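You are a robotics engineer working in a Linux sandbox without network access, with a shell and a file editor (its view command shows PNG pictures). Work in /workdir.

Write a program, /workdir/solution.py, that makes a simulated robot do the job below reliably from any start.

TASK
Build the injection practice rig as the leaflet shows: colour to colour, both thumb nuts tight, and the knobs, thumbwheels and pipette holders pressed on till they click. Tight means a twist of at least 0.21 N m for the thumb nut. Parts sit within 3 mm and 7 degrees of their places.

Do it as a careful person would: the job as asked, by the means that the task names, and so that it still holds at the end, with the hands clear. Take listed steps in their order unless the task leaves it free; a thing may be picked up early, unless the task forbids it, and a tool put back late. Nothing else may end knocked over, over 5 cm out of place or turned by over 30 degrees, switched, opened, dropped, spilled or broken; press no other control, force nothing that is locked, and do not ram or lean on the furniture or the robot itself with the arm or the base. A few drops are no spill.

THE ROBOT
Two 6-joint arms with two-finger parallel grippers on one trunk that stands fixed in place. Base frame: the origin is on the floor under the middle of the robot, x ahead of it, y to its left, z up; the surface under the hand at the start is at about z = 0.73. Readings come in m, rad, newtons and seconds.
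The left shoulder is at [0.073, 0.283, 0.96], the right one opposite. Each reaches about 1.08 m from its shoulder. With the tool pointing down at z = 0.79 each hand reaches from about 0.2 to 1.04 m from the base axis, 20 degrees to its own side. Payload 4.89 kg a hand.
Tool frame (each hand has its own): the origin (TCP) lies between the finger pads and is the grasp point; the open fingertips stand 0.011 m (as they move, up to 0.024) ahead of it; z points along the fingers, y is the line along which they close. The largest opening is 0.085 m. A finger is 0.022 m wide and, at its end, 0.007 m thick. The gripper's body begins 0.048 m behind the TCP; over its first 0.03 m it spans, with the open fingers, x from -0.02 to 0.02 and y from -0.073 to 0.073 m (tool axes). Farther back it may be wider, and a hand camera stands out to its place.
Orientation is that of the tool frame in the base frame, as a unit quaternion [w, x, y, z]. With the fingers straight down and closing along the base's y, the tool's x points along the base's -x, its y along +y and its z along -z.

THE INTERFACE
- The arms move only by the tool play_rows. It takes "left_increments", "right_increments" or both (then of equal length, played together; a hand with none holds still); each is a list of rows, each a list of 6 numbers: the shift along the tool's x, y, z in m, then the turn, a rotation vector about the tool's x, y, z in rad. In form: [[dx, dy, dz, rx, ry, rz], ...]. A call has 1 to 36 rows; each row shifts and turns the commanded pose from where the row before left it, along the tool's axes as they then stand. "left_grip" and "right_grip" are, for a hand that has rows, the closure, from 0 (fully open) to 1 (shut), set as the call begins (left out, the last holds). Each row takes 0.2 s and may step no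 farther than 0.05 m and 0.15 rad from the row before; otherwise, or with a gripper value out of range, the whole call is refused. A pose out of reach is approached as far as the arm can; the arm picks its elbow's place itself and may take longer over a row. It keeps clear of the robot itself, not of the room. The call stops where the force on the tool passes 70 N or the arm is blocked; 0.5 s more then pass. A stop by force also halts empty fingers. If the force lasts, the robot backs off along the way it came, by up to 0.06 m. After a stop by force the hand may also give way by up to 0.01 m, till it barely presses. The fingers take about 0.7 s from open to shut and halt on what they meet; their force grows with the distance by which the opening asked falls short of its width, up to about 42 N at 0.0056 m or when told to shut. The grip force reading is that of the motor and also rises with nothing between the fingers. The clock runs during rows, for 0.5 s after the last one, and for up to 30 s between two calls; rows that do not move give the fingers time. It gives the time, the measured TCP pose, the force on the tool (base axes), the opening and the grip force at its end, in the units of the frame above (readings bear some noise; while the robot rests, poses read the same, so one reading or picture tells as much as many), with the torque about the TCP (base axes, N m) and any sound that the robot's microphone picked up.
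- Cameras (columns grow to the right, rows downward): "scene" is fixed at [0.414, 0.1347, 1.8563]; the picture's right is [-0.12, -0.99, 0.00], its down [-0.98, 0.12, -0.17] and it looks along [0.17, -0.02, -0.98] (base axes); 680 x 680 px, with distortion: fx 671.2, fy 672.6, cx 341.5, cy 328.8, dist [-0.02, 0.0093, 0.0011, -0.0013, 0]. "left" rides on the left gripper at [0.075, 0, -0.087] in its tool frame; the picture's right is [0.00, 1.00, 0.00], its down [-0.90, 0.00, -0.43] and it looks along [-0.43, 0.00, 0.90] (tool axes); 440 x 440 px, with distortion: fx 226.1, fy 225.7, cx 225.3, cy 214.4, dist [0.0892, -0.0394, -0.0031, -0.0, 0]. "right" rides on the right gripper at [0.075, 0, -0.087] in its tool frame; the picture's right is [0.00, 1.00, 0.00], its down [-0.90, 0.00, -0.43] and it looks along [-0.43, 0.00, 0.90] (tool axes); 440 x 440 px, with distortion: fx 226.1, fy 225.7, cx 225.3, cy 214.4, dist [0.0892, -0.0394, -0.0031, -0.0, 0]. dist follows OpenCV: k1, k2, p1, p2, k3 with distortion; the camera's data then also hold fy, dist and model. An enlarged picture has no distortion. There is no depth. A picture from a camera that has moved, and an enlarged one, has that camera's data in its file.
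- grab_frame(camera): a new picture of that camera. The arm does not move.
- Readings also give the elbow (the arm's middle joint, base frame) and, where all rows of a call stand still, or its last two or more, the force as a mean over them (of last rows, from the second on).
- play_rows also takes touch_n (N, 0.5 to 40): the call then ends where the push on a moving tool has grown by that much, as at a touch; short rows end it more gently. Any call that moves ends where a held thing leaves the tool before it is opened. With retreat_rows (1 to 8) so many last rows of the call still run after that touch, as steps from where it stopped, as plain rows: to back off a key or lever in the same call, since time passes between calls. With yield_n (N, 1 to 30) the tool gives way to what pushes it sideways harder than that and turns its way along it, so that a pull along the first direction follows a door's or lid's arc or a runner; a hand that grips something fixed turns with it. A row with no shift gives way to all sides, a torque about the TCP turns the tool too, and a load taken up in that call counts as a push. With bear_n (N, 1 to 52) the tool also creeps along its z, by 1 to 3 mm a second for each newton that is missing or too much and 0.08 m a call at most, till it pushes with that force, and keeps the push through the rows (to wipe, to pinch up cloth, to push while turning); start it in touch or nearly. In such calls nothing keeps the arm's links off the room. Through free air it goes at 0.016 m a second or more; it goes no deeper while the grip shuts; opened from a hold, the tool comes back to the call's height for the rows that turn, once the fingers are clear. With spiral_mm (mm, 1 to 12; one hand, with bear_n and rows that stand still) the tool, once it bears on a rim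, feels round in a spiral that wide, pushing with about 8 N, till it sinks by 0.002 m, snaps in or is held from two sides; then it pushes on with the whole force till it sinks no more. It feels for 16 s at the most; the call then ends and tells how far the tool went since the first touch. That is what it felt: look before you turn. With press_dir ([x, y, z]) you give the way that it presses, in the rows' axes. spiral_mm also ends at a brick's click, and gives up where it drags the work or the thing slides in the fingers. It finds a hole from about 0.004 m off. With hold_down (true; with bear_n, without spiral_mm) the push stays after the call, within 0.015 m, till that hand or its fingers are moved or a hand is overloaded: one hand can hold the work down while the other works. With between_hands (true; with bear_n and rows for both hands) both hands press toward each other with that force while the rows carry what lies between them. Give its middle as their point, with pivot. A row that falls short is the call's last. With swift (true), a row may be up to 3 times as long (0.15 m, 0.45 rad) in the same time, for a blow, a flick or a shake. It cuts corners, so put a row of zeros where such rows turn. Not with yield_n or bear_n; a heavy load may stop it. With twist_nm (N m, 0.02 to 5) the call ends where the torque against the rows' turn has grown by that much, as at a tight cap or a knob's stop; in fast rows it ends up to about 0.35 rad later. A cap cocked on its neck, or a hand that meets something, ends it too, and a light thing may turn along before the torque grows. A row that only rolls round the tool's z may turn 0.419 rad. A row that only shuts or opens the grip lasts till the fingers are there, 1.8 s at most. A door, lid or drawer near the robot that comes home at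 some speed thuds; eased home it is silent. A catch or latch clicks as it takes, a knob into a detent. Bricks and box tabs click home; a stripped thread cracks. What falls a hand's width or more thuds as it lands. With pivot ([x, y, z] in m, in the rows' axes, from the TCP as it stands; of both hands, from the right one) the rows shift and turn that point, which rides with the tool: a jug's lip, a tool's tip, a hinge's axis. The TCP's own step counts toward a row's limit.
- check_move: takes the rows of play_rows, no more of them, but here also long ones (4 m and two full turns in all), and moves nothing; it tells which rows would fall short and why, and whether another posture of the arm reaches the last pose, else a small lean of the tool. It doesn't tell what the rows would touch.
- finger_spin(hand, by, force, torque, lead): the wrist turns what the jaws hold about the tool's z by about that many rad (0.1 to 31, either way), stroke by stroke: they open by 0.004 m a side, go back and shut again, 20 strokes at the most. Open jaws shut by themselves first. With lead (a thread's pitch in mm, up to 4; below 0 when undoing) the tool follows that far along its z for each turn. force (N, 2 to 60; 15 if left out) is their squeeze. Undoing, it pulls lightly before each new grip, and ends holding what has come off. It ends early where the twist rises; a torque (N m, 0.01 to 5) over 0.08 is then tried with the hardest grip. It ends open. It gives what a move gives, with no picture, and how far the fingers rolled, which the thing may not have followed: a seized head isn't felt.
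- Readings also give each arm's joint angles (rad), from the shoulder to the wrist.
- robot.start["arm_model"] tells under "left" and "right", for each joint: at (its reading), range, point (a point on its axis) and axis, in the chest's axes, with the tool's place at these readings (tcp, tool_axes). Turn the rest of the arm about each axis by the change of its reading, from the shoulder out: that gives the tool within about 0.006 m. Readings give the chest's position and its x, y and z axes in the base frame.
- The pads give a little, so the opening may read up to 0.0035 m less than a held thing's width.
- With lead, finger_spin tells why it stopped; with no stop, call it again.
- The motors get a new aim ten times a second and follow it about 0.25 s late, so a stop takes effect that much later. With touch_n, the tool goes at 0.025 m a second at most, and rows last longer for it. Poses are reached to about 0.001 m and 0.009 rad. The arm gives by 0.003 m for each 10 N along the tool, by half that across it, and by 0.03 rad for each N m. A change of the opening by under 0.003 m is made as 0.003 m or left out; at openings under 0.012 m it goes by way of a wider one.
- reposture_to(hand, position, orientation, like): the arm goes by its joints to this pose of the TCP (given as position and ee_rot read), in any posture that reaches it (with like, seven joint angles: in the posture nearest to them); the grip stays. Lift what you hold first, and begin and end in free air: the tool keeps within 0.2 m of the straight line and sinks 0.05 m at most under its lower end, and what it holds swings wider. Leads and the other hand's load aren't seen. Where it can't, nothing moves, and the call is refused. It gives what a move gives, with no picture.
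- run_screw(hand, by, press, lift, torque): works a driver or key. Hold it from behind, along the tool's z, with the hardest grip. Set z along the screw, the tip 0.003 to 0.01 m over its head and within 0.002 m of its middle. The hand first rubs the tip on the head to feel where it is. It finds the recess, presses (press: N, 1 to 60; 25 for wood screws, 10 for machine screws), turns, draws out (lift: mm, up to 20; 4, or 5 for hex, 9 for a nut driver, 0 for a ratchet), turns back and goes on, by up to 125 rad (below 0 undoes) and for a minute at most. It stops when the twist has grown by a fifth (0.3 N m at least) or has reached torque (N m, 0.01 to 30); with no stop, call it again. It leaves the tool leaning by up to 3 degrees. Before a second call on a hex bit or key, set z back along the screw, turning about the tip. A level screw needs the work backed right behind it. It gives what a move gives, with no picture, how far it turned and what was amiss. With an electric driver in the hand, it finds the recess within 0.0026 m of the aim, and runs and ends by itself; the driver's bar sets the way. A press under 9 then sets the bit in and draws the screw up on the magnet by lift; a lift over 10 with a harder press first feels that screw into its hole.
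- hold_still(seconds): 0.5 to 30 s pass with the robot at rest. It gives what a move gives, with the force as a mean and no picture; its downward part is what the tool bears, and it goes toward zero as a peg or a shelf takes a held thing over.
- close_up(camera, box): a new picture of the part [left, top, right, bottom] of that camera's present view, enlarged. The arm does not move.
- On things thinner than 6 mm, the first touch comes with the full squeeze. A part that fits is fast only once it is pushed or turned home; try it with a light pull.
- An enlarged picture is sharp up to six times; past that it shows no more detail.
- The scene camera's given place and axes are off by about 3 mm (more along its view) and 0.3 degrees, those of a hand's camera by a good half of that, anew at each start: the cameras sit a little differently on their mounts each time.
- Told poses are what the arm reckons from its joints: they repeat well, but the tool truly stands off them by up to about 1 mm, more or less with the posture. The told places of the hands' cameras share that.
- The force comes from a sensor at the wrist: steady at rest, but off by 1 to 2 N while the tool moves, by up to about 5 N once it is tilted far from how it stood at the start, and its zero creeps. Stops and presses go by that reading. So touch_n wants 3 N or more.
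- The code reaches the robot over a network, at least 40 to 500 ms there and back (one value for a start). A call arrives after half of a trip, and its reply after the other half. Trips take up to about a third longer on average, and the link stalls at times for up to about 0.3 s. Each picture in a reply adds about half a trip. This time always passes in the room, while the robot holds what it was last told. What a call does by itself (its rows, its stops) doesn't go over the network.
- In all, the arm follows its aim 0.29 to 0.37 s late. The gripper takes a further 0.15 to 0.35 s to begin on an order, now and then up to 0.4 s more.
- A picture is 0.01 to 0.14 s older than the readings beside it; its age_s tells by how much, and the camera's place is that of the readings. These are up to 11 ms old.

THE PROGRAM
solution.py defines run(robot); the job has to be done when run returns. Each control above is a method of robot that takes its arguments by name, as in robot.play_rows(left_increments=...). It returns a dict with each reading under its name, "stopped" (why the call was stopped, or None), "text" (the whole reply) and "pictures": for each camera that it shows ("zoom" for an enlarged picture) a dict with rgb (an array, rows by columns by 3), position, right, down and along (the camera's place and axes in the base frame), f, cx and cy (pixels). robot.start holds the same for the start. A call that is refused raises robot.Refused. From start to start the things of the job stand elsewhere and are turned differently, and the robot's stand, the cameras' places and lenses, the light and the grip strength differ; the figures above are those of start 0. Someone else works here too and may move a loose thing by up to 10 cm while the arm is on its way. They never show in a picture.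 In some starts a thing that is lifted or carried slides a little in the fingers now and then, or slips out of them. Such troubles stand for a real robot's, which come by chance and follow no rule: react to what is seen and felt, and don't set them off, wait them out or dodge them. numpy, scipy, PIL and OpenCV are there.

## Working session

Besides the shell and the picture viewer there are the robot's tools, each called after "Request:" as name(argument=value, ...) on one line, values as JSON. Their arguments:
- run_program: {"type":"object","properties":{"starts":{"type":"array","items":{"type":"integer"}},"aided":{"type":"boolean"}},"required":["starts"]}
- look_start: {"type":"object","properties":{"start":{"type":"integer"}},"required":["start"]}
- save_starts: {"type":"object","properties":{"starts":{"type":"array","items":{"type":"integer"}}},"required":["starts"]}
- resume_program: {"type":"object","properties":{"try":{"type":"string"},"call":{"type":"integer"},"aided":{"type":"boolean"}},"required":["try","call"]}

Start 0 reads:
t: 0.0
left_position: [0.6017, 0.3382, 1.1047]
left_ee_rot: [0.0, 0.0, 1.0, 0.0]
left_wrist_force: [0.0, 0.0, 0.0]
left_ft_torque: [0.0, 0.0, 0.0]
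left_width: 0.0853
left_gripper_force: 0.1
left_joint angles: [-0.098, 0.096, 0.0, 1.567, 1.663, 1.571, -0.098]
left_elbow: [0.101, 0.4172, 1.3832]
right_position: [0.5528, -0.0911, 1.0261]
right_ee_rot: [0.0, -0.001, 1.0, 0.0]
right_wrist_force: [0.0, 0.0, 0.0]
right_ft_torque: [0.0, 0.0, 0.0]
right_width: 0.0853
right_gripper_force: 0.0
right_joint angles: [0.36, 0.236, 0.0, 1.606, 1.843, 1.571, 0.358]
right_elbow: [0.151, -0.3779, 1.3732]
chest position: [0.0002, 0.0, 0.9601]
chest axes: [[1.0, -0.0004, 0.0], [0.0004, 1.0, 0.0], [0.0, 0.0, 1.0]]
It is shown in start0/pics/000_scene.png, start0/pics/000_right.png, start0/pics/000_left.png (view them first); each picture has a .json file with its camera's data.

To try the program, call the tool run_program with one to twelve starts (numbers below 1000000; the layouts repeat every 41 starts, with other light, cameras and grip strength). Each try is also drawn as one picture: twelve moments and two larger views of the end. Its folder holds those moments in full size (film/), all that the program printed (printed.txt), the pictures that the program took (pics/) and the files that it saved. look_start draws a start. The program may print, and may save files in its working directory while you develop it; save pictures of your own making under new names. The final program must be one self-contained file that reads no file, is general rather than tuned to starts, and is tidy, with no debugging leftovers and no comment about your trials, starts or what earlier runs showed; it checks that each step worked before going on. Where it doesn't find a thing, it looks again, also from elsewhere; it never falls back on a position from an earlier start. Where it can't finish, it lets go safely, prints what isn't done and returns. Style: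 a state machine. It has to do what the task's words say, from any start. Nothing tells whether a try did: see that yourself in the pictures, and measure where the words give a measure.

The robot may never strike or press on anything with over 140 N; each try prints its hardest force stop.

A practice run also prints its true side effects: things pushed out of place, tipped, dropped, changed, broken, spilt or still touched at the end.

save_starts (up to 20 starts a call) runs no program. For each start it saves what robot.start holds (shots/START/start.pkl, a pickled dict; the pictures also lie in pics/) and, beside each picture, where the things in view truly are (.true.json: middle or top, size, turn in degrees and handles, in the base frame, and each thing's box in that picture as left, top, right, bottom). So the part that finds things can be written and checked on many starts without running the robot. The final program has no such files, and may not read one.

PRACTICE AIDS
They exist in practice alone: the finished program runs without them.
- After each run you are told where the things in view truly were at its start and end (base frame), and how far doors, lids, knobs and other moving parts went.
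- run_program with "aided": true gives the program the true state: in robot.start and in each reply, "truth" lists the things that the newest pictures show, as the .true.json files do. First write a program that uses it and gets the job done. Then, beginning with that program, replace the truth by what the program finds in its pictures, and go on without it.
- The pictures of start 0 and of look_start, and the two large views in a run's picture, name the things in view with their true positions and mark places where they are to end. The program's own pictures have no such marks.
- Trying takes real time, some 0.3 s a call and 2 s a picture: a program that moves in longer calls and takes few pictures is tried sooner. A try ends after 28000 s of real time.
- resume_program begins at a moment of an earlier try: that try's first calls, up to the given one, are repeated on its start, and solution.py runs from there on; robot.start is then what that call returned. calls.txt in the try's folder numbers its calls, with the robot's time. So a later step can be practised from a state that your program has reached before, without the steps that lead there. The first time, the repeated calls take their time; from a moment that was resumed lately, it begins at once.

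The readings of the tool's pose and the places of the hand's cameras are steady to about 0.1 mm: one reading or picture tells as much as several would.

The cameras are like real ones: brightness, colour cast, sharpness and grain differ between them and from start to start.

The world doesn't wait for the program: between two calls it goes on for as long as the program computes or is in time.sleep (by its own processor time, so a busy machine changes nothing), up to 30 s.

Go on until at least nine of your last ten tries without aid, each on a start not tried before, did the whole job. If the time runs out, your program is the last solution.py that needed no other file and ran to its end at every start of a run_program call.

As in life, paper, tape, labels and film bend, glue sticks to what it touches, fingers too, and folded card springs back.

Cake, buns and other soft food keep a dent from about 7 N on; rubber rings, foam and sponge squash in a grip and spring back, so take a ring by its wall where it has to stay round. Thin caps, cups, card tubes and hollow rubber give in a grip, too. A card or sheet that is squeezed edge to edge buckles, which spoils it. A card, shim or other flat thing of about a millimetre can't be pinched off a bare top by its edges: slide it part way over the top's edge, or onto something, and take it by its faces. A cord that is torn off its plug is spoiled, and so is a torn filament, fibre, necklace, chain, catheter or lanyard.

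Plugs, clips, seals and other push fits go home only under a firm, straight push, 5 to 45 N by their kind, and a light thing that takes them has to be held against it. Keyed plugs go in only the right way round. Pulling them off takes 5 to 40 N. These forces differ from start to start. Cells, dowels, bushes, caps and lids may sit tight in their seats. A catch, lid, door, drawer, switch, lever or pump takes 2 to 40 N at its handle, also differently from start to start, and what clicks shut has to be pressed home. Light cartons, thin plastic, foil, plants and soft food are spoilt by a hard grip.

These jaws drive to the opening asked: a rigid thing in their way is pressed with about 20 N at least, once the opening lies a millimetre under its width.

```bash
cd /workdir; ls -laR . | head -60; for f in start0/pics/*.json; do echo $f; cat $f; echo; done; nproc; python3 -V; pip list 2>/dev/null
```

```text
.:
total 16
drwxr-xr-x  4 agent agent 4096 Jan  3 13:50 .
drwxr-xr-x 22 root  root  4096 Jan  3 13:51 ..
drwxr-xr-x  2 agent agent 4096 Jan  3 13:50 pics
drwxr-xr-x  3 agent agent 4096 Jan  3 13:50 start0

./pics:
total 8
drwxr-xr-x 2 agent agent 4096 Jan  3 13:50 .
drwxr-xr-x 4 agent agent 4096 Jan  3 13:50 ..

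./start0:
total 12
drwxr-xr-x 3 agent agent 4096 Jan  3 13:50 .
drwxr-xr-x 4 agent agent 4096 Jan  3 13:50 ..
drwxr-xr-x 2 agent agent 4096 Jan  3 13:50 pics

./start0/pics:
total 1260
drwxr-xr-x 2 agent agent   4096 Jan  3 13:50 .
drwxr-xr-x 3 agent agent   4096 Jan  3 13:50 ..
-rw-r--r-- 1 agent agent    272 Jan  1  1970 000_left.json
-rw-r--r-- 1 agent agent 324242 Jan  1  1970 000_left.png
-rw-r--r-- 1 agent agent    274 Jan  1  1970 000_right.json
-rw-r--r-- 1 agent agent 267481 Jan  1  1970 000_right.png
-rw-r--r-- 1 agent agent    274 Jan  1  1970 000_scene.json
-rw-r--r-- 1 agent agent 669137 Jan  1  1970 000_scene.png
start0/pics/000_left.json
{"position": [0.528, 0.3393, 1.1918], "right": [0.0008, 1.0, 0.0002], "down": [0.9027, -0.0009, 0.4302], "along": [0.4302, -0.0001, -0.9028], "f": 226.1, "cx": 225.3, "cy": 214.4, "fy": 225.7, "dist": [0.0892, -0.0394, -0.0031, -0.0, 0], "model": "radial", "age_s": 0.101}
start0/pics/000_right.json
{"position": [0.4788, -0.0921, 1.1138], "right": [-0.0005, 1.0, 0.0013], "down": [0.9027, -0.0001, 0.4302], "along": [0.4302, 0.0015, -0.9027], "f": 226.1, "cx": 225.3, "cy": 214.4, "fy": 225.7, "dist": [0.0892, -0.0394, -0.0031, -0.0, 0], "model": "radial", "age_s": 0.095}
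start0/pics/000_scene.json
{"position": [0.414, 0.1347, 1.8563], "right": [-0.1192, -0.9929, 0.0], "down": [-0.9777, 0.1174, -0.174], "along": [0.1727, -0.0207, -0.9848], "f": 671.2, "cx": 341.5, "cy": 328.8, "fy": 672.6, "dist": [-0.02, 0.0093, 0.0011, -0.0013, 0], "model": "radial", "age_s": 0.118}
2
Python 3.13.15
```

View /workdir/start0/pics/000_scene.png

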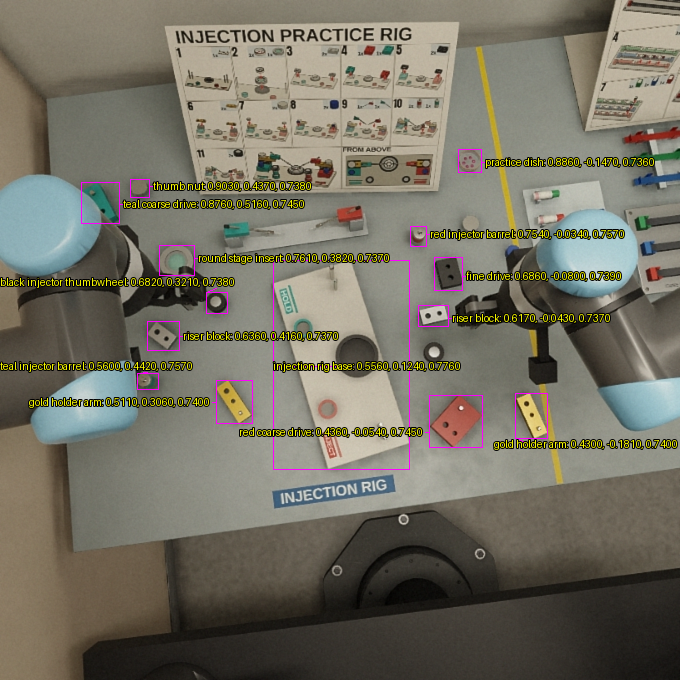

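View /workdir/start0/pics/000_right.png

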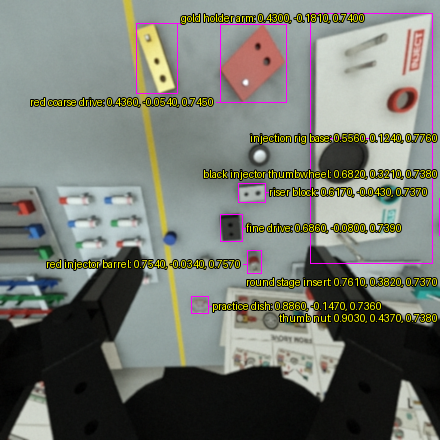

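View /workdir/start0/pics/000_left.png

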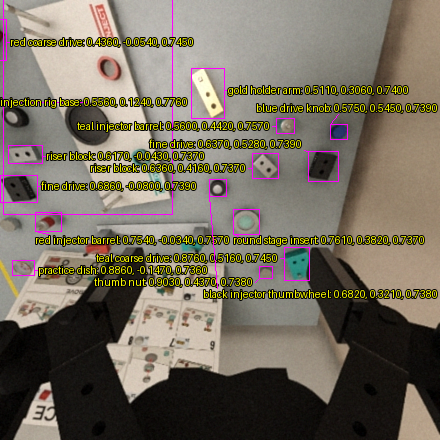

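Request:
save_starts(starts=[0,1,2,3,4,5,6,7,8,9,10,11,12,13,14,15,16,17,18,19])

```text
shots/0: start.pkl, pics/000_scene.true.json, pics/000_right.true.json, pics/000_left.true.json
shots/1: start.pkl, pics/000_scene.true.json, pics/000_right.true.json, pics/000_left.true.json
shots/2: start.pkl, pics/000_scene.true.json, pics/000_right.true.json, pics/000_left.true.json
shots/3: start.pkl, pics/000_scene.true.json, pics/000_right.true.json, pics/000_left.true.json
shots/4: start.pkl, pics/000_scene.true.json, pics/000_right.true.json, pics/000_left.true.json
shots/5: start.pkl, pics/000_scene.true.json, pics/000_right.true.json, pics/000_left.true.json
shots/6: start.pkl, pics/000_scene.true.json, pics/000_right.true.json, pics/000_left.true.json
shots/7: start.pkl, pics/000_scene.true.json, pics/000_right.true.json, pics/000_left.true.json
shots/8: start.pkl, pics/000_scene.true.json, pics/000_right.true.json, pics/000_left.true.json
shots/9: start.pkl, pics/000_scene.true.json, pics/000_right.true.json, pics/000_left.true.json
shots/10: start.pkl, pics/000_scene.true.json, pics/000_right.true.json, pics/000_left.true.json
shots/11: start.pkl, pics/000_scene.true.json, pics/000_right.true.json, pics/000_left.true.json
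shots/12: start.pkl, pics/000_scene.true.json, pics/000_right.true.json, pics/000_left.true.json
shots/13: start.pkl, pics/000_scene.true.json, pics/000_right.true.json, pics/000_left.true.json
shots/14: start.pkl, pics/000_scene.true.json, pics/000_right.true.json, pics/000_left.true.json
shots/15: start.pkl, pics/000_scene.true.json, pics/000_right.true.json, pics/000_left.true.json
shots/16: start.pkl, pics/000_scene.true.json, pics/000_right.true.json, pics/000_left.true.json
shots/17: start.pkl, pics/000_scene.true.json, pics/000_right.true.json, pics/000_left.true.json
shots/18: start.pkl, pics/000_scene.true.json, pics/000_right.true.json, pics/000_left.true.json
shots/19: start.pkl, pics/000_scene.true.json, pics/000_right.true.json, pics/000_left.true.json
```

```bash
cd /workdir; cat > solution.py <<'E'
def run(robot):
    print({k:(v if k!='pictures' else None) for k,v in robot.start.items()})
    for box in ([160,10,470,200],[165,40,280,155],[270,40,385,155],[355,35,470,150],[175,90,290,205],[260,90,375,205],[335,90,450,205],[215,180,385,280],[260,250,420,480]):
        r=robot.close_up(camera='scene',box=box)
        print(r['text'])
E
python3 -c "import numpy,scipy,cv2,PIL;print(numpy.__version__,scipy.__version__,cv2.__version__)"; free -g; which gcc g++ cc
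```

```text
2.3.5 1.16.1 4.12.0
               total        used        free      shared  buff/cache   available
Mem:               3           0           3           0           0           3
Swap:              0           0           0which: no gcc in (/usr/local/sbin:/usr/local/bin:/usr/sbin:/usr/bin:/sbin:/bin)
which: no g++ in (/usr/local/sbin:/usr/local/bin:/usr/sbin:/usr/bin:/sbin:/bin)
which: no cc in (/usr/local/sbin:/usr/local/bin:/usr/sbin:/usr/bin:/sbin:/bin)
```

Request:
run_program(starts=[0], aided=true)

```text
start 0: the program ran to its end; ended at 5 s after 9 calls; force stops 0; side effects: none; picture: runs/002_start0/film.png
truly, at the start (base frame, m): injection rig base middle [0.556, 0.124, 0.776], turned -170.0 degrees; riser block middle [0.636, 0.416, 0.737], turned -133.0 degrees; teal coarse drive middle [0.876, 0.516, 0.745], turned 113.0 degrees; fine drive middle [0.637, 0.528, 0.739], turned 169.0 degrees; gold holder arm middle [0.511, 0.306, 0.74], turned -152.0 degrees; teal injector barrel middle [0.56, 0.442, 0.757], turned -168.0 degrees; riser block middle [0.617, -0.043, 0.737], turned -84.0 degrees; red coarse drive middle [0.436, -0.054, 0.745], turned 40.0 degrees; fine drive middle [0.686, -0.08, 0.739], turned 6.0 degrees; gold holder arm middle [0.43, -0.181, 0.74], turned -164.0 degrees; red injector barrel middle [0.754, -0.034, 0.757], turned 33.0 degrees; round stage insert middle [0.761, 0.382, 0.737], turned -70.0 degrees; practice dish middle [0.886, -0.147, 0.736], turned 93.0 degrees; thumb nut middle [0.903, 0.437, 0.738], turned 42.0 degrees; blue drive knob middle [0.575, 0.545, 0.739], turned 71.0 degrees; black injector thumbwheel middle [0.682, 0.321, 0.738], turned 147.0 degrees
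truly, at the end (base frame, m): injection rig base middle [0.556, 0.124, 0.776], turned -170.0 degrees; riser block middle [0.636, 0.416, 0.737], turned -133.0 degrees; teal coarse drive middle [0.876, 0.516, 0.745], turned 113.0 degrees; fine drive middle [0.637, 0.528, 0.739], turned 169.0 degrees; gold holder arm middle [0.511, 0.306, 0.74], turned -152.0 degrees; teal injector barrel middle [0.56, 0.442, 0.757], turned -168.0 degrees; riser block middle [0.617, -0.043, 0.737], turned -84.0 degrees; red coarse drive middle [0.436, -0.054, 0.745], turned 40.0 degrees; fine drive middle [0.686, -0.08, 0.739], turned 6.0 degrees; gold holder arm middle [0.43, -0.181, 0.74], turned -164.0 degrees; red injector barrel middle [0.754, -0.034, 0.757], turned 33.0 degrees; round stage insert middle [0.761, 0.382, 0.737], turned -70.0 degrees; practice dish middle [0.886, -0.147, 0.736], turned 93.0 degrees; thumb nut middle [0.903, 0.437, 0.738], turned 42.0 degrees; blue drive knob middle [0.575, 0.545, 0.739], turned 71.0 degrees; black injector thumbwheel middle [0.682, 0.321, 0.738], turned 147.0 degrees
.736], 'size': [0.038, 0.038, 0.012], 'yaw': 93.0, 'tilt': 0, 'foot_top_z': [0.73, 0.742]}, {'name': 'thumb nut', 'centre': [0.903, 0.437, 0.738], 'size': [0.03, 0.03, 0.016], 'yaw': 42.0, 'tilt': 0, 'foot_top_z': [0.73, 0.746]}, {'name': 'blue drive knob', 'centre': [0.575, 0.545, 0.739], 'size': [0.024, 0.024, 0.018], 'yaw': 71.0, 'tilt': 0, 'foot_top_z': [0.73, 0.748]}, {'name': 'black injector thumbwheel', 'centre': [0.682, 0.321, 0.738], 'size': [0.034, 0.034, 0.016], 'yaw': 147.0, 'tilt': 0, 'foot_top_z': [0.73, 0.746]}], 'pictures': None, 'arm_model': {'left': {'at': [-0.09809, 0.09564, 0.0, 1.56818, 1.66347, 1.5701, -0.09791], 'range': [[-2.96706, 2.96706], [-1.65806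, 1.95477], [0.0, 0.0], [0.03491, 2.86234], [-1.15192, 4.76475], [-2.96706, 2.96706], [-3.05433, 3.05433]], 'point': [[0.06, 0.42, 0.0], [0.0735, 0.2827, 0.0], [0.0735, 0.2827, 0.0], [0.1011, 0.417, 0.4231], [0.4895, 0.4552, 0.3867], [0.502, 0.3288, 0.3867], [0.6015, 0.3385, 0.2866]], 'axis': [[0.0, 0.0, -1.0], [-0.0979, 0.9952, 0.0], [0.0, 0.0, 0.0], [-0.0979, 0.9952, 0.0], [0.0979, -0.9952, 0.0], [0.9952, 0.0979, -0.0003], [0.0002, 0.0007, 1.0]], 'slides': [False, False, False, False, False, False, False], 'tcp': [0.6014, 0.3385, 0.1446], 'tool_axes': [[-1.0, -0.0002, 0.0002], [-0.0002, 1.0, -0.0007], [-0.0002, -0.0007, -1.0]]}, 'right': {'at': [0.36024, 0.23649, 0.0, 1.6057, 1.8422, 1.5701, 0.35867], 'range': [[-2.96706, 2.96706], [-1.65806, 1.95477], [0.0, 0.0], [0.03491, 2.86234], [-1.15192, 4.76475], [-2.96706, 2.96706], [-3.05433, 3.05433]], 'point': [[0.06, -0.42, 0.0], [0.0113, -0.2909, 0.0], [0.0113, -0.2909, 0.0], [0.1507, -0.3783, 0.4132], [0.5041, -0.2452, 0.3081], [0.4593, -0.1264, 0.3081], [0.5529, -0.091, 0.2081]], 'axis': [[0.0, 0.0, 1.0], [-0.3526, 0.9358, 0.0], [0.0, 0.0, 0.0], [-0.3526, 0.9358, 0.0], [0.3526, -0.9358, 0.0], [-0.9358, -0.3526, -0.0001], [-0.0001, 0.0007, -1.0]], 'slides': [False, False, False, False, False, False, False], 'tcp': [0.5529, -0.0909, 0.0661], 'tool_axes': [[-1.0, -0.0017, 0.0001], [-0.0017, 1.0, 0.0007], [-0.0001, 0.0007, -1.0]]}}}
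2.18 times; it has an f, cx and cy of its own
5.87 times; it has an f, cx and cy of its own
5.87 times; it has an f, cx and cy of its own
5.85 times; it has an f, cx and cy of its own
5.88 times; it has an f, cx and cy of its own
5.89 times; it has an f, cx and cy of its own
5.88 times; it has an f, cx and cy of its own
3.99 times; it has an f, cx and cy of its own
2.96 times; it has an f, cx and cy of its own
```

```bash
cd /workdir; ls -R runs/002_start0 | head -50; cat runs/002_start0/printed.txt | head -c 6000; cat runs/002_start0/calls.txt; cat shots/0/pics/000_scene.true.json
```

```text
runs/002_start0:
calls.txt
film
film.png
pics
printed.txt
solution.py

runs/002_start0/film:
00_0s.png
01_0s.png
02_0s.png
03_0s.png
04_0s.png
05_0s.png
06_5s.png
07_5s.png
08_5s.png
09_5s.png
10_5s.png
11_5s.png

runs/002_start0/pics:
000_left.json
000_left.png
000_right.json
000_right.png
000_scene.json
000_scene.png
001_zoom.json
001_zoom.png
002_zoom.json
002_zoom.png
003_zoom.json
003_zoom.png
004_zoom.json
004_zoom.png
005_zoom.json
005_zoom.png
006_zoom.json
006_zoom.png
007_zoom.json
007_zoom.png
008_zoom.json
008_zoom.png
009_zoom.json
009_zoom.png
{'stopped': None, 'text': 't: 0.0\nleft_position: [0.6017, 0.3382, 1.1047]\nleft_ee_rot: [0.0, 0.0, 1.0, 0.0]\nleft_wrist_force: [0.0, 0.0, 0.0]\nleft_ft_torque: [0.0, 0.0, 0.0]\nleft_width: 0.0853\nleft_gripper_force: 0.1\nleft_joint angles: [-0.098, 0.096, 0.0, 1.567, 1.663, 1.571, -0.098]\nleft_elbow: [0.101, 0.4172, 1.3832]\nright_position: [0.5528, -0.0911, 1.0261]\nright_ee_rot: [0.0, -0.001, 1.0, 0.0]\nright_wrist_force: [0.0, 0.0, 0.0]\nright_ft_torque: [0.0, 0.0, 0.0]\nright_width: 0.0853\nright_gripper_force: 0.0\nright_joint angles: [0.36, 0.236, 0.0, 1.606, 1.843, 1.571, 0.358]\nright_elbow: [0.151, -0.3779, 1.3732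]\nchest position: [0.0002, 0.0, 0.9601]\nchest axes: [[1.0, -0.0004, 0.0], [0.0004, 1.0, 0.0], [0.0, 0.0, 1.0]]', 't': 0.0, 'left_position': [0.6017, 0.3382, 1.1047], 'left_ee_rot': [0.0, 0.0, 1.0, 0.0], 'left_wrist_force': [0.0, 0.0, 0.0], 'left_ft_torque': [0.0, 0.0, 0.0], 'left_width': 0.0853, 'left_gripper_force': 0.1, 'left_joint angles': [-0.098, 0.096, 0.0, 1.567, 1.663, 1.571, -0.098], 'left_elbow': [0.101, 0.4172, 1.3832], 'right_position': [0.5528, -0.0911, 1.0261], 'right_ee_rot': [0.0, -0.001, 1.0, 0.0], 'right_wrist_force': [0.0, 0.0, 0.0], 'right_ft_torque': [0.0, 0.0, 0.0], 'right_width': 0.0853, 'right_gripper_force': 0.0, 'right_joint angles': [0.36, 0.236, 0.0, 1.606, 1.843, 1.571, 0.358], 'right_elbow': [0.151, -0.3779, 1.3732], 'chest position': [0.0002, 0.0, 0.9601], 'chest axes': [[1.0, -0.0004, 0.0], [0.0004, 1.0, 0.0], [0.0, 0.0, 1.0]], 'truth': [{'name': 'injection rig base', 'centre': [0.556, 0.124, 0.776], 'size': [0.324, 0.14, 0.093], 'yaw': -170.0, 'tilt': 0, 'foot_top_z': [0.73, 0.823]}, {'name': 'riser block', 'centre': [0.636, 0.416, 0.737], 'size': [0.044, 0.026, 0.014], 'yaw': -133.0, 'tilt': 0, 'foot_top_z': [0.73, 0.744]}, {'name': 'teal coarse drive', 'centre': [0.876, 0.516, 0.745], 'size': [0.05, 0.07, 0.031], 'yaw': 113.0, 'tilt': 0, 'foot_top_z': [0.73, 0.761]}, {'name': 'fine drive', 'centre': [0.637, 0.528, 0.739], 'size': [0.048, 0.036, 0.018], 'yaw': 169.0, 'tilt': 0, 'foot_top_z': [0.73, 0.748]}, {'name': 'gold holder arm', 'centre': [0.511, 0.306, 0.74], 'size': [0.07, 0.024, 0.02], 'yaw': -152.0, 'tilt': 0, 'foot_top_z': [0.73, 0.75]}, {'name': 'teal injector barrel', 'centre': [0.56, 0.442, 0.757], 'size': [0.022, 0.022, 0.055], 'yaw': -168.0, 'tilt': 0, 'foot_top_z': [0.73, 0.785]}, {'name': 'riser block', 'centre': [0.617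, -0.043, 0.737], 'size': [0.044, 0.026, 0.014], 'yaw': -84.0, 'tilt': 0, 'foot_top_z': [0.73, 0.744]}, {'name': 'red coarse drive', 'centre': [0.436, -0.054, 0.745], 'size': [0.05, 0.07, 0.031], 'yaw': 40.0, 'tilt': 0, 'foot_top_z': [0.73, 0.761]}, {'name': 'fine drive', 'centre': [0.686, -0.08, 0.739], 'size': [0.048, 0.036, 0.018], 'yaw': 6.0, 'tilt': 0, 'foot_top_z': [0.73, 0.748]}, {'name': 'gold holder arm', 'centre': [0.43, -0.181, 0.74], 'size': [0.07, 0.024, 0.02], 'yaw': -164.0, 'tilt': 0, 'foot_top_z': [0.73, 0.75]}, {'name': 'red injector barrel', 'centre': [0.754, -0.034, 0.757], 'size': [0.022, 0.022, 0.055], 'yaw': 33.0, 'tilt': 0, 'foot_top_z': [0.73, 0.785]}, {'name': 'round stage insert', 'centre': [0.761, 0.382, 0.737], 'size': [0.058, 0.058, 0.014], 'yaw': -70.0, 'tilt': 0, 'foot_top_z': [0.73, 0.744]}, {'name': 'practice dish', 'centre': [0.886, -0.147, 0.736], 'size': [0.038, 0.038, 0.012], 'yaw': 93.0, 'tilt': 0, 'foot_top_z': [0.73, 0.742]}, {'name': 'thumb nut', 'centre': [0.903, 0.437, 0.738], 'size': [0.03, 0.03, 0.016], 'yaw': 42.0, 'tilt': 0, 'foot_top_z': [0.73, 0.746]}, {'name': 'blue drive knob', 'centre': [0.575, 0.545, 0.739], 'size': [0.024, 0.024, 0.018], 'yaw': 71.0, 'tilt': 0, 'foot_top_z': [0.73, 0.748]}, {'name': 'black injector thumbwheel', 'centre': [0.682, 0.321, 0.738], 'size': [0.034, 0.034, 0.016], 'yaw': 147.0, 'tilt': 0, 'foot_top_z': [0.73, 0.746]}], 'pictures': None, 'arm_model': {'left': {'at': [-0.09809, 0.09564, 0.0, 1.56818, 1.66347, 1.5701, -0.09791], 'range': [[-2.96706, 2.96706], [-1.65806, 1.95477], [0.0, 0.0], [0.03491, 2.86234], [-1.15192, 4.76475], [-2.96706, 2.96706], [-3.05433, 3.05433]], 'point': [[0.06, 0.42, 0.0], [0.0735, 0.2827, 0.0], [0.0735, 0.2827, 0.0], [0.1011, 0.417, 0.4231], [0.4895, 0.4552, 0.3867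], [0.502, 0.3288, 0.3867], [0.6015, 0.3385, 0.2866]], 'axis': [[0.0, 0.0, -1.0], [-0.0979, 0.9952, 0.0], [0.0, 0.0, 0.0], [-0.0979, 0.9952, 0.0], [0.0979, -0.9952, 0.0], [0.9952, 0.0979, -0.0003], [0.0002, 0.0007, 1.0]], 'slides': [False, False, False, False, False, False, False], 'tcp': [0.6014, 0.3385, 0.1446], 'tool_axes': [[-1.0, -0.0002, 0.0002], [-0.0002, 1.0, -0.0007], [-0.0002, -0.0007, -1.0]]}, 'right': {'at': [0.36024, 0.23649, 0.0, 1.6057, 1.8422, 1.5701, 0.35867], 'range': [[-2.96706, 2.96706], [-1.65806, 1.95477], [0.0, 0.0], [0.03491, 2.86234], [-1.15192, 4.76475], [-2.96706, 2.96706], [-3.05433, 3.05433]], 'point': [[0.06, -0.42, 0.0], [0.0113, -0.2909, 0.0], [0.0113, -0.2909, 0.0], [0.1507, -0.3783, 0.4132], [0.5041, -0.2452, 0.3081], [0.4593, -0.1264, 0.3081], [0.5529, -0.091, 0.2081]], 'axis': [[0.0, 0.0, 1.0], [-0.3526, 0.9358, 0.0], [0.0, 0.0, 0.0], [-0.3526, 0.9358, 0.0], [0.3526, -0.9358, 0.0], [-0.9358, -0.3526, -0.0001], [-0.0001, 0.0007, -1.0]], 'slides': [False, False, False, False, False, False, False], 'tcp': [0.5529, -0.0909, 0.0661], 'tool_axes': [[-1.0, -0.0017, 0.0001], [-0.0017, 1.0, 0.0007], [-0.0001, 0.0007, -1.0]]}}}
2.18 times; it has an f, cx and cy of its own
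5.87 times; it has an f, cx and cy of its own
5.87 times; it has an f, cx and cy of its own
5.85 times; it has an f, cx and cy of its own
5.88 times; it has an f, cx and cy of its own
5.89 times; it has an f, cx and cy of its own
5.88 times; it has an f, cx and cy of its own
3.99 times; it has an f, cx and cy of its own
2.96 times; it has an f, cx and cy of its own
1 0.2 s close_up
2 0.7 s close_up
3 1.2 s close_up
4 1.7 s close_up
5 2.2 s close_up
6 2.8 s close_up
7 3.3 s close_up
8 3.8 s close_up
9 4.3 s close_up
{"time_s": 0.0, "things": [{"name": "injection rig base", "centre": [0.556, 0.124, 0.776], "size": [0.324, 0.14, 0.093], "yaw": -170.0, "tilt": 0, "foot_top_z": [0.73, 0.823], "box": [273, 260, 409, 469]}, {"name": "riser block", "centre": [0.636, 0.416, 0.737], "size": [0.044, 0.026, 0.014], "yaw": -133.0, "tilt": 0, "foot_top_z": [0.73, 0.744], "box": [147, 321, 179, 350]}, {"name": "teal coarse drive", "centre": [0.876, 0.516, 0.745], "size": [0.05, 0.07, 0.031], "yaw": 113.0, "tilt": 0, "foot_top_z": [0.73, 0.761], "box": [81, 182, 119, 223]}, {"name": "fine drive", "centre": [0.637, 0.528, 0.739], "size": [0.048, 0.036, 0.018], "yaw": 169.0, "tilt": 0, "foot_top_z": [0.73, 0.748]}, {"name": "gold holder arm", "centre": [0.511, 0.306, 0.74], "size": [0.07, 0.024, 0.02], "yaw": -152.0, "tilt": 0, "foot_top_z": [0.73, 0.75], "box": [216, 380, 252, 423]}, {"name": "teal injector barrel", "centre": [0.56, 0.442, 0.757], "size": [0.022, 0.022, 0.055], "yaw": -168.0, "tilt": 0, "foot_top_z": [0.73, 0.785], "box": [137, 373, 158, 389]}, {"name": "riser block", "centre": [0.617, -0.043, 0.737], "size": [0.044, 0.026, 0.014], "yaw": -84.0, "tilt": 0, "foot_top_z": [0.73, 0.744], "box": [418, 305, 448, 326]}, {"name": "red coarse drive", "centre": [0.436, -0.054, 0.745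], "size": [0.05, 0.07, 0.031], "yaw": 40.0, "tilt": 0, "foot_top_z": [0.73, 0.761], "box": [429, 395, 482, 447]}, {"name": "fine drive", "centre": [0.686, -0.08, 0.739], "size": [0.048, 0.036, 0.018], "yaw": 6.0, "tilt": 0, "foot_top_z": [0.73, 0.748], "box": [434, 257, 462, 290]}, {"name": "gold holder arm", "centre": [0.43, -0.181, 0.74], "size": [0.07, 0.024, 0.02], "yaw": -164.0, "tilt": 0, "foot_top_z": [0.73, 0.75], "box": [515, 393, 547, 438]}, {"name": "red injector barrel", "centre": [0.754, -0.034, 0.757], "size": [0.022, 0.022, 0.055], "yaw": 33.0, "tilt": 0, "foot_top_z": [0.73, 0.785], "box": [410, 226, 426, 246]}, {"name": "round stage insert", "centre": [0.761, 0.382, 0.737], "size": [0.058, 0.058, 0.014], "yaw": -70.0, "tilt": 0, "foot_top_z": [0.73, 0.744], "box": [159, 245, 194, 275]}, {"name": "practice dish", "centre": [0.886, -0.147, 0.736], "size": [0.038, 0.038, 0.012], "yaw": 93.0, "tilt": 0, "foot_top_z": [0.73, 0.742], "box": [458, 149, 481, 172]}, {"name": "thumb nut", "centre": [0.903, 0.437, 0.738], "size": [0.03, 0.03, 0.016], "yaw": 42.0, "tilt": 0, "foot_top_z": [0.73, 0.746], "box": [130, 179, 149, 197]}, {"name": "blue drive knob", "centre": [0.575, 0.545, 0.739], "size": [0.024, 0.024, 0.018], "yaw": 71.0, "tilt": 0, "foot_top_z": [0.73, 0.748]}, {"name": "black injector thumbwheel", "centre": [0.682, 0.321, 0.738], "size": [0.034, 0.034, 0.016], "yaw": 147.0, "tilt": 0, "foot_top_z": [0.73, 0.746], "box": [206, 292, 227, 313]}]}
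```

View /workdir/runs/002_start0/pics/001_zoom.png

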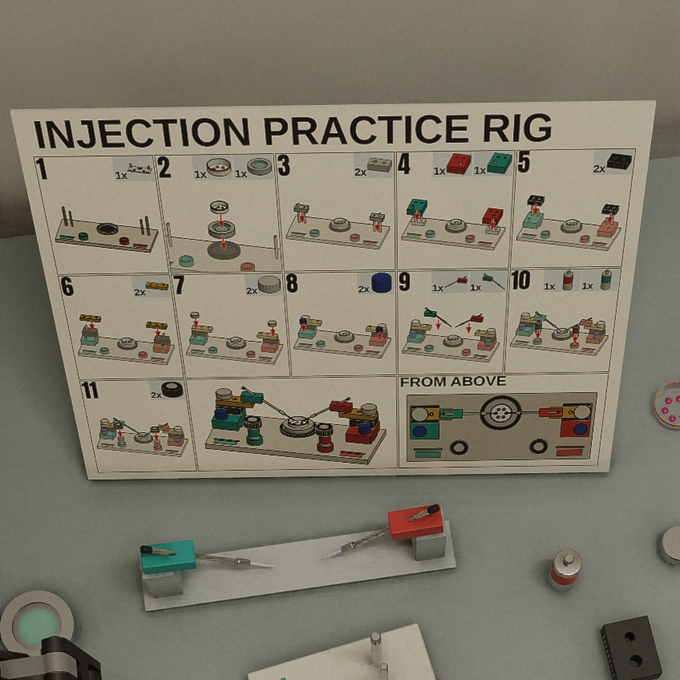

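View /workdir/runs/002_start0/pics/002_zoom.png

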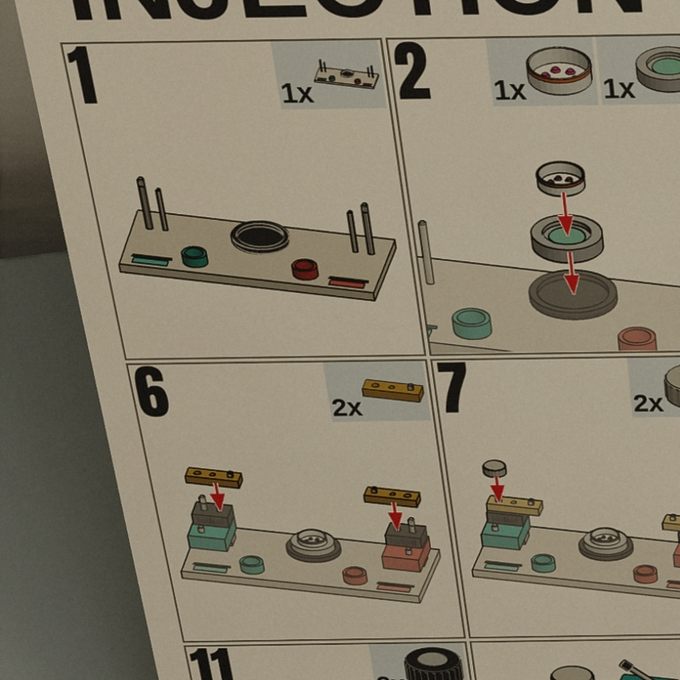

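View /workdir/runs/002_start0/pics/004_zoom.png

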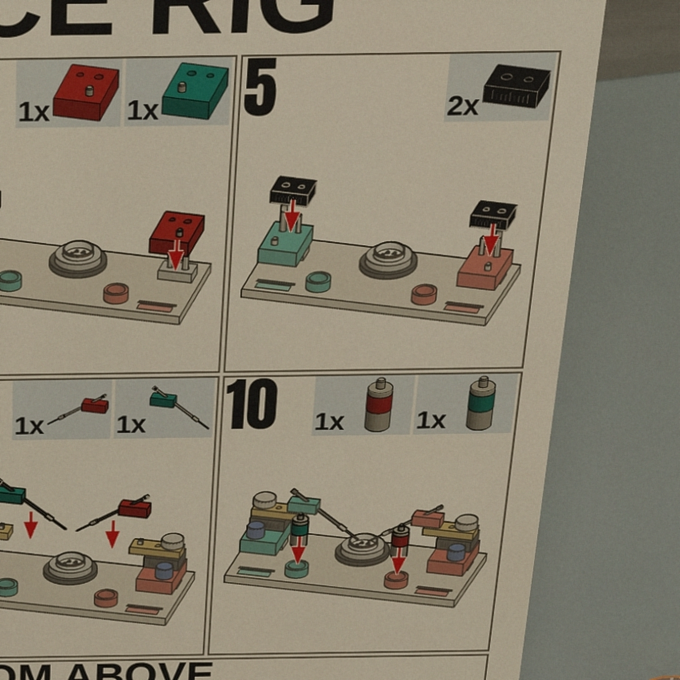

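View /workdir/runs/002_start0/pics/005_zoom.png

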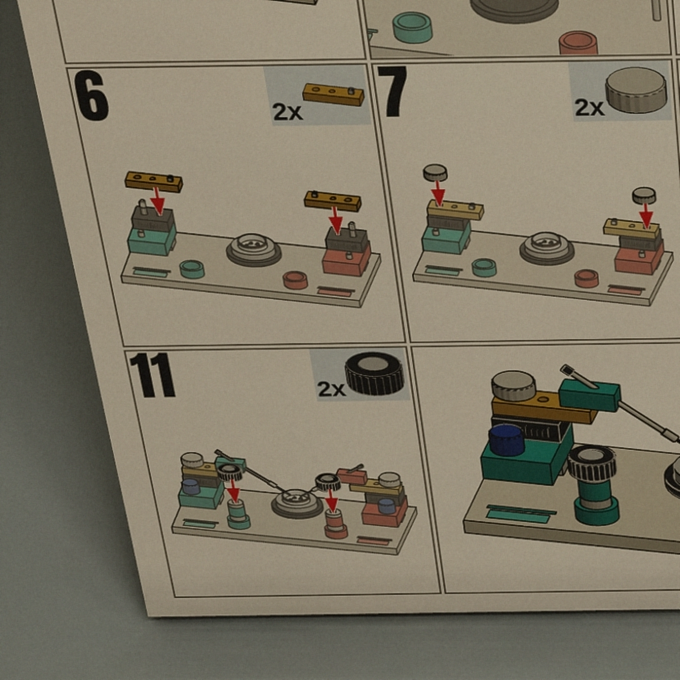

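View /workdir/runs/002_start0/pics/006_zoom.png

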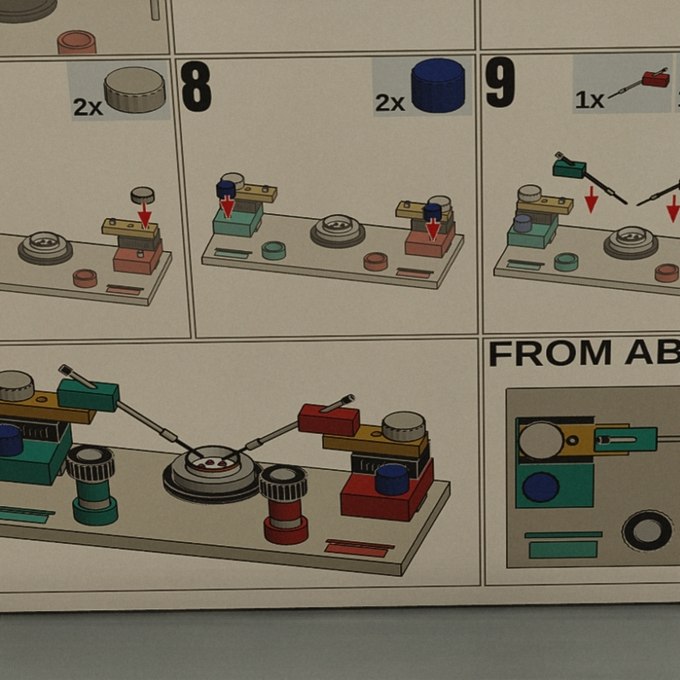

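View /workdir/runs/002_start0/pics/007_zoom.png

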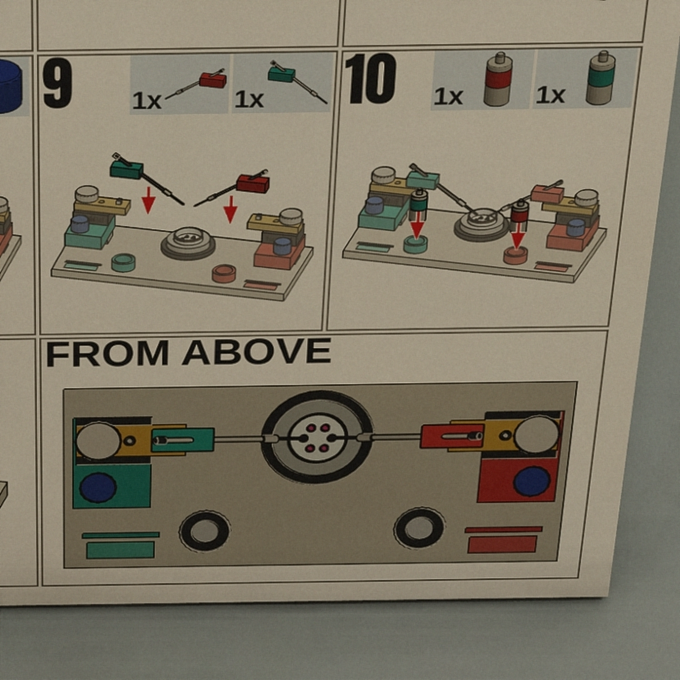

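View /workdir/runs/002_start0/pics/008_zoom.png

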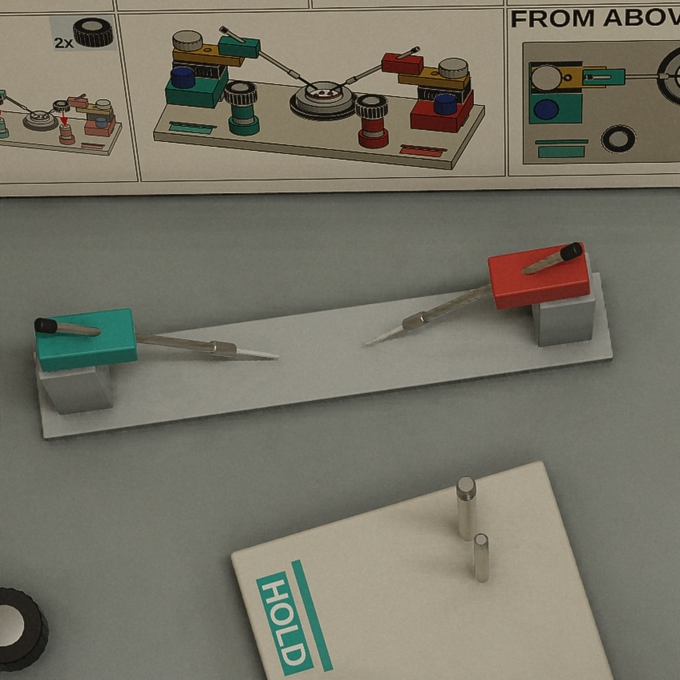

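View /workdir/runs/002_start0/pics/009_zoom.png

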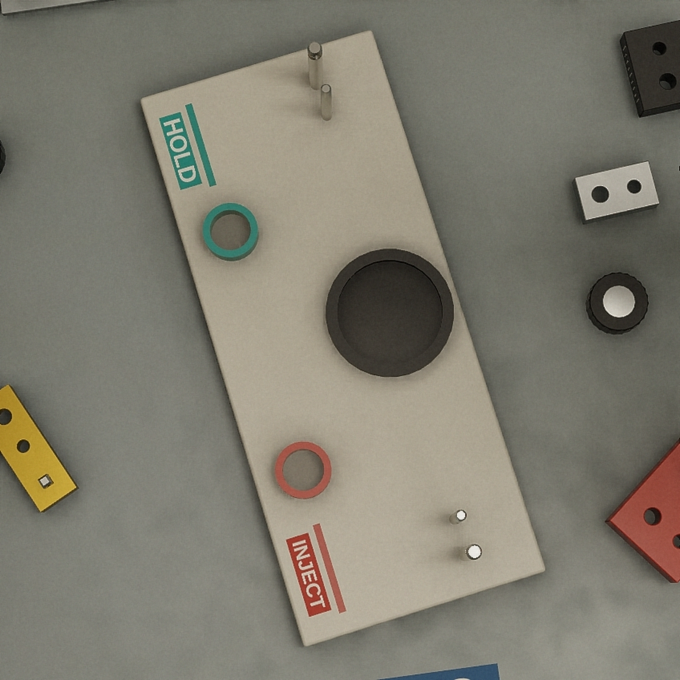

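View /workdir/runs/002_start0/film.png

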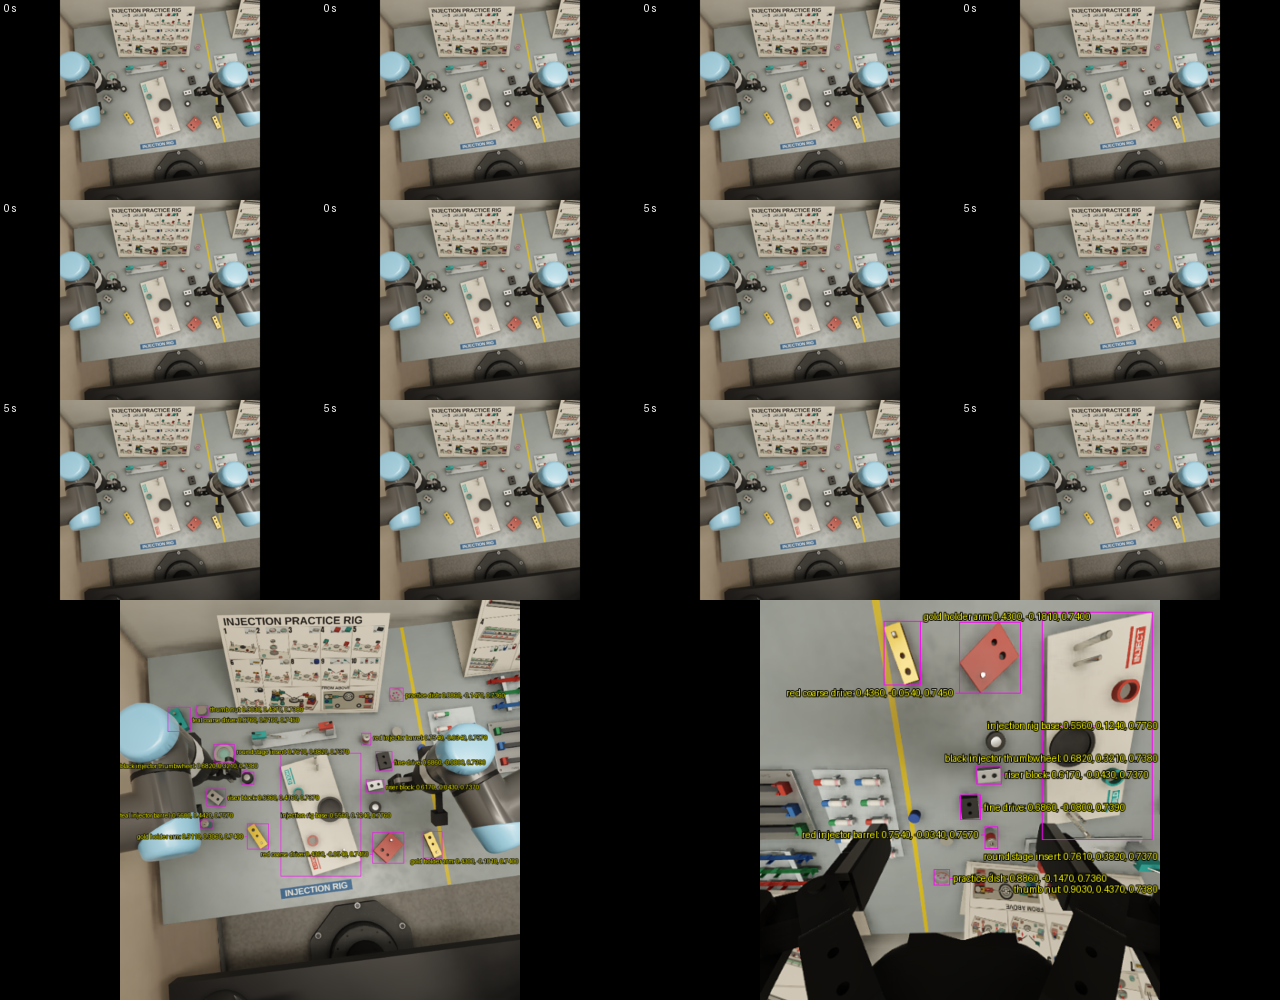

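Request:
save_starts(starts=[20,21,22,23,24,25])

```text
shots/20: start.pkl, pics/000_scene.true.json, pics/000_right.true.json, pics/000_left.true.json
shots/21: start.pkl, pics/000_scene.true.json, pics/000_right.true.json, pics/000_left.true.json
shots/22: start.pkl, pics/000_scene.true.json, pics/000_right.true.json, pics/000_left.true.json
shots/23: start.pkl, pics/000_scene.true.json, pics/000_right.true.json, pics/000_left.true.json
shots/24: start.pkl, pics/000_scene.true.json, pics/000_right.true.json, pics/000_left.true.json
shots/25: start.pkl, pics/000_scene.true.json, pics/000_right.true.json, pics/000_left.true.json
```

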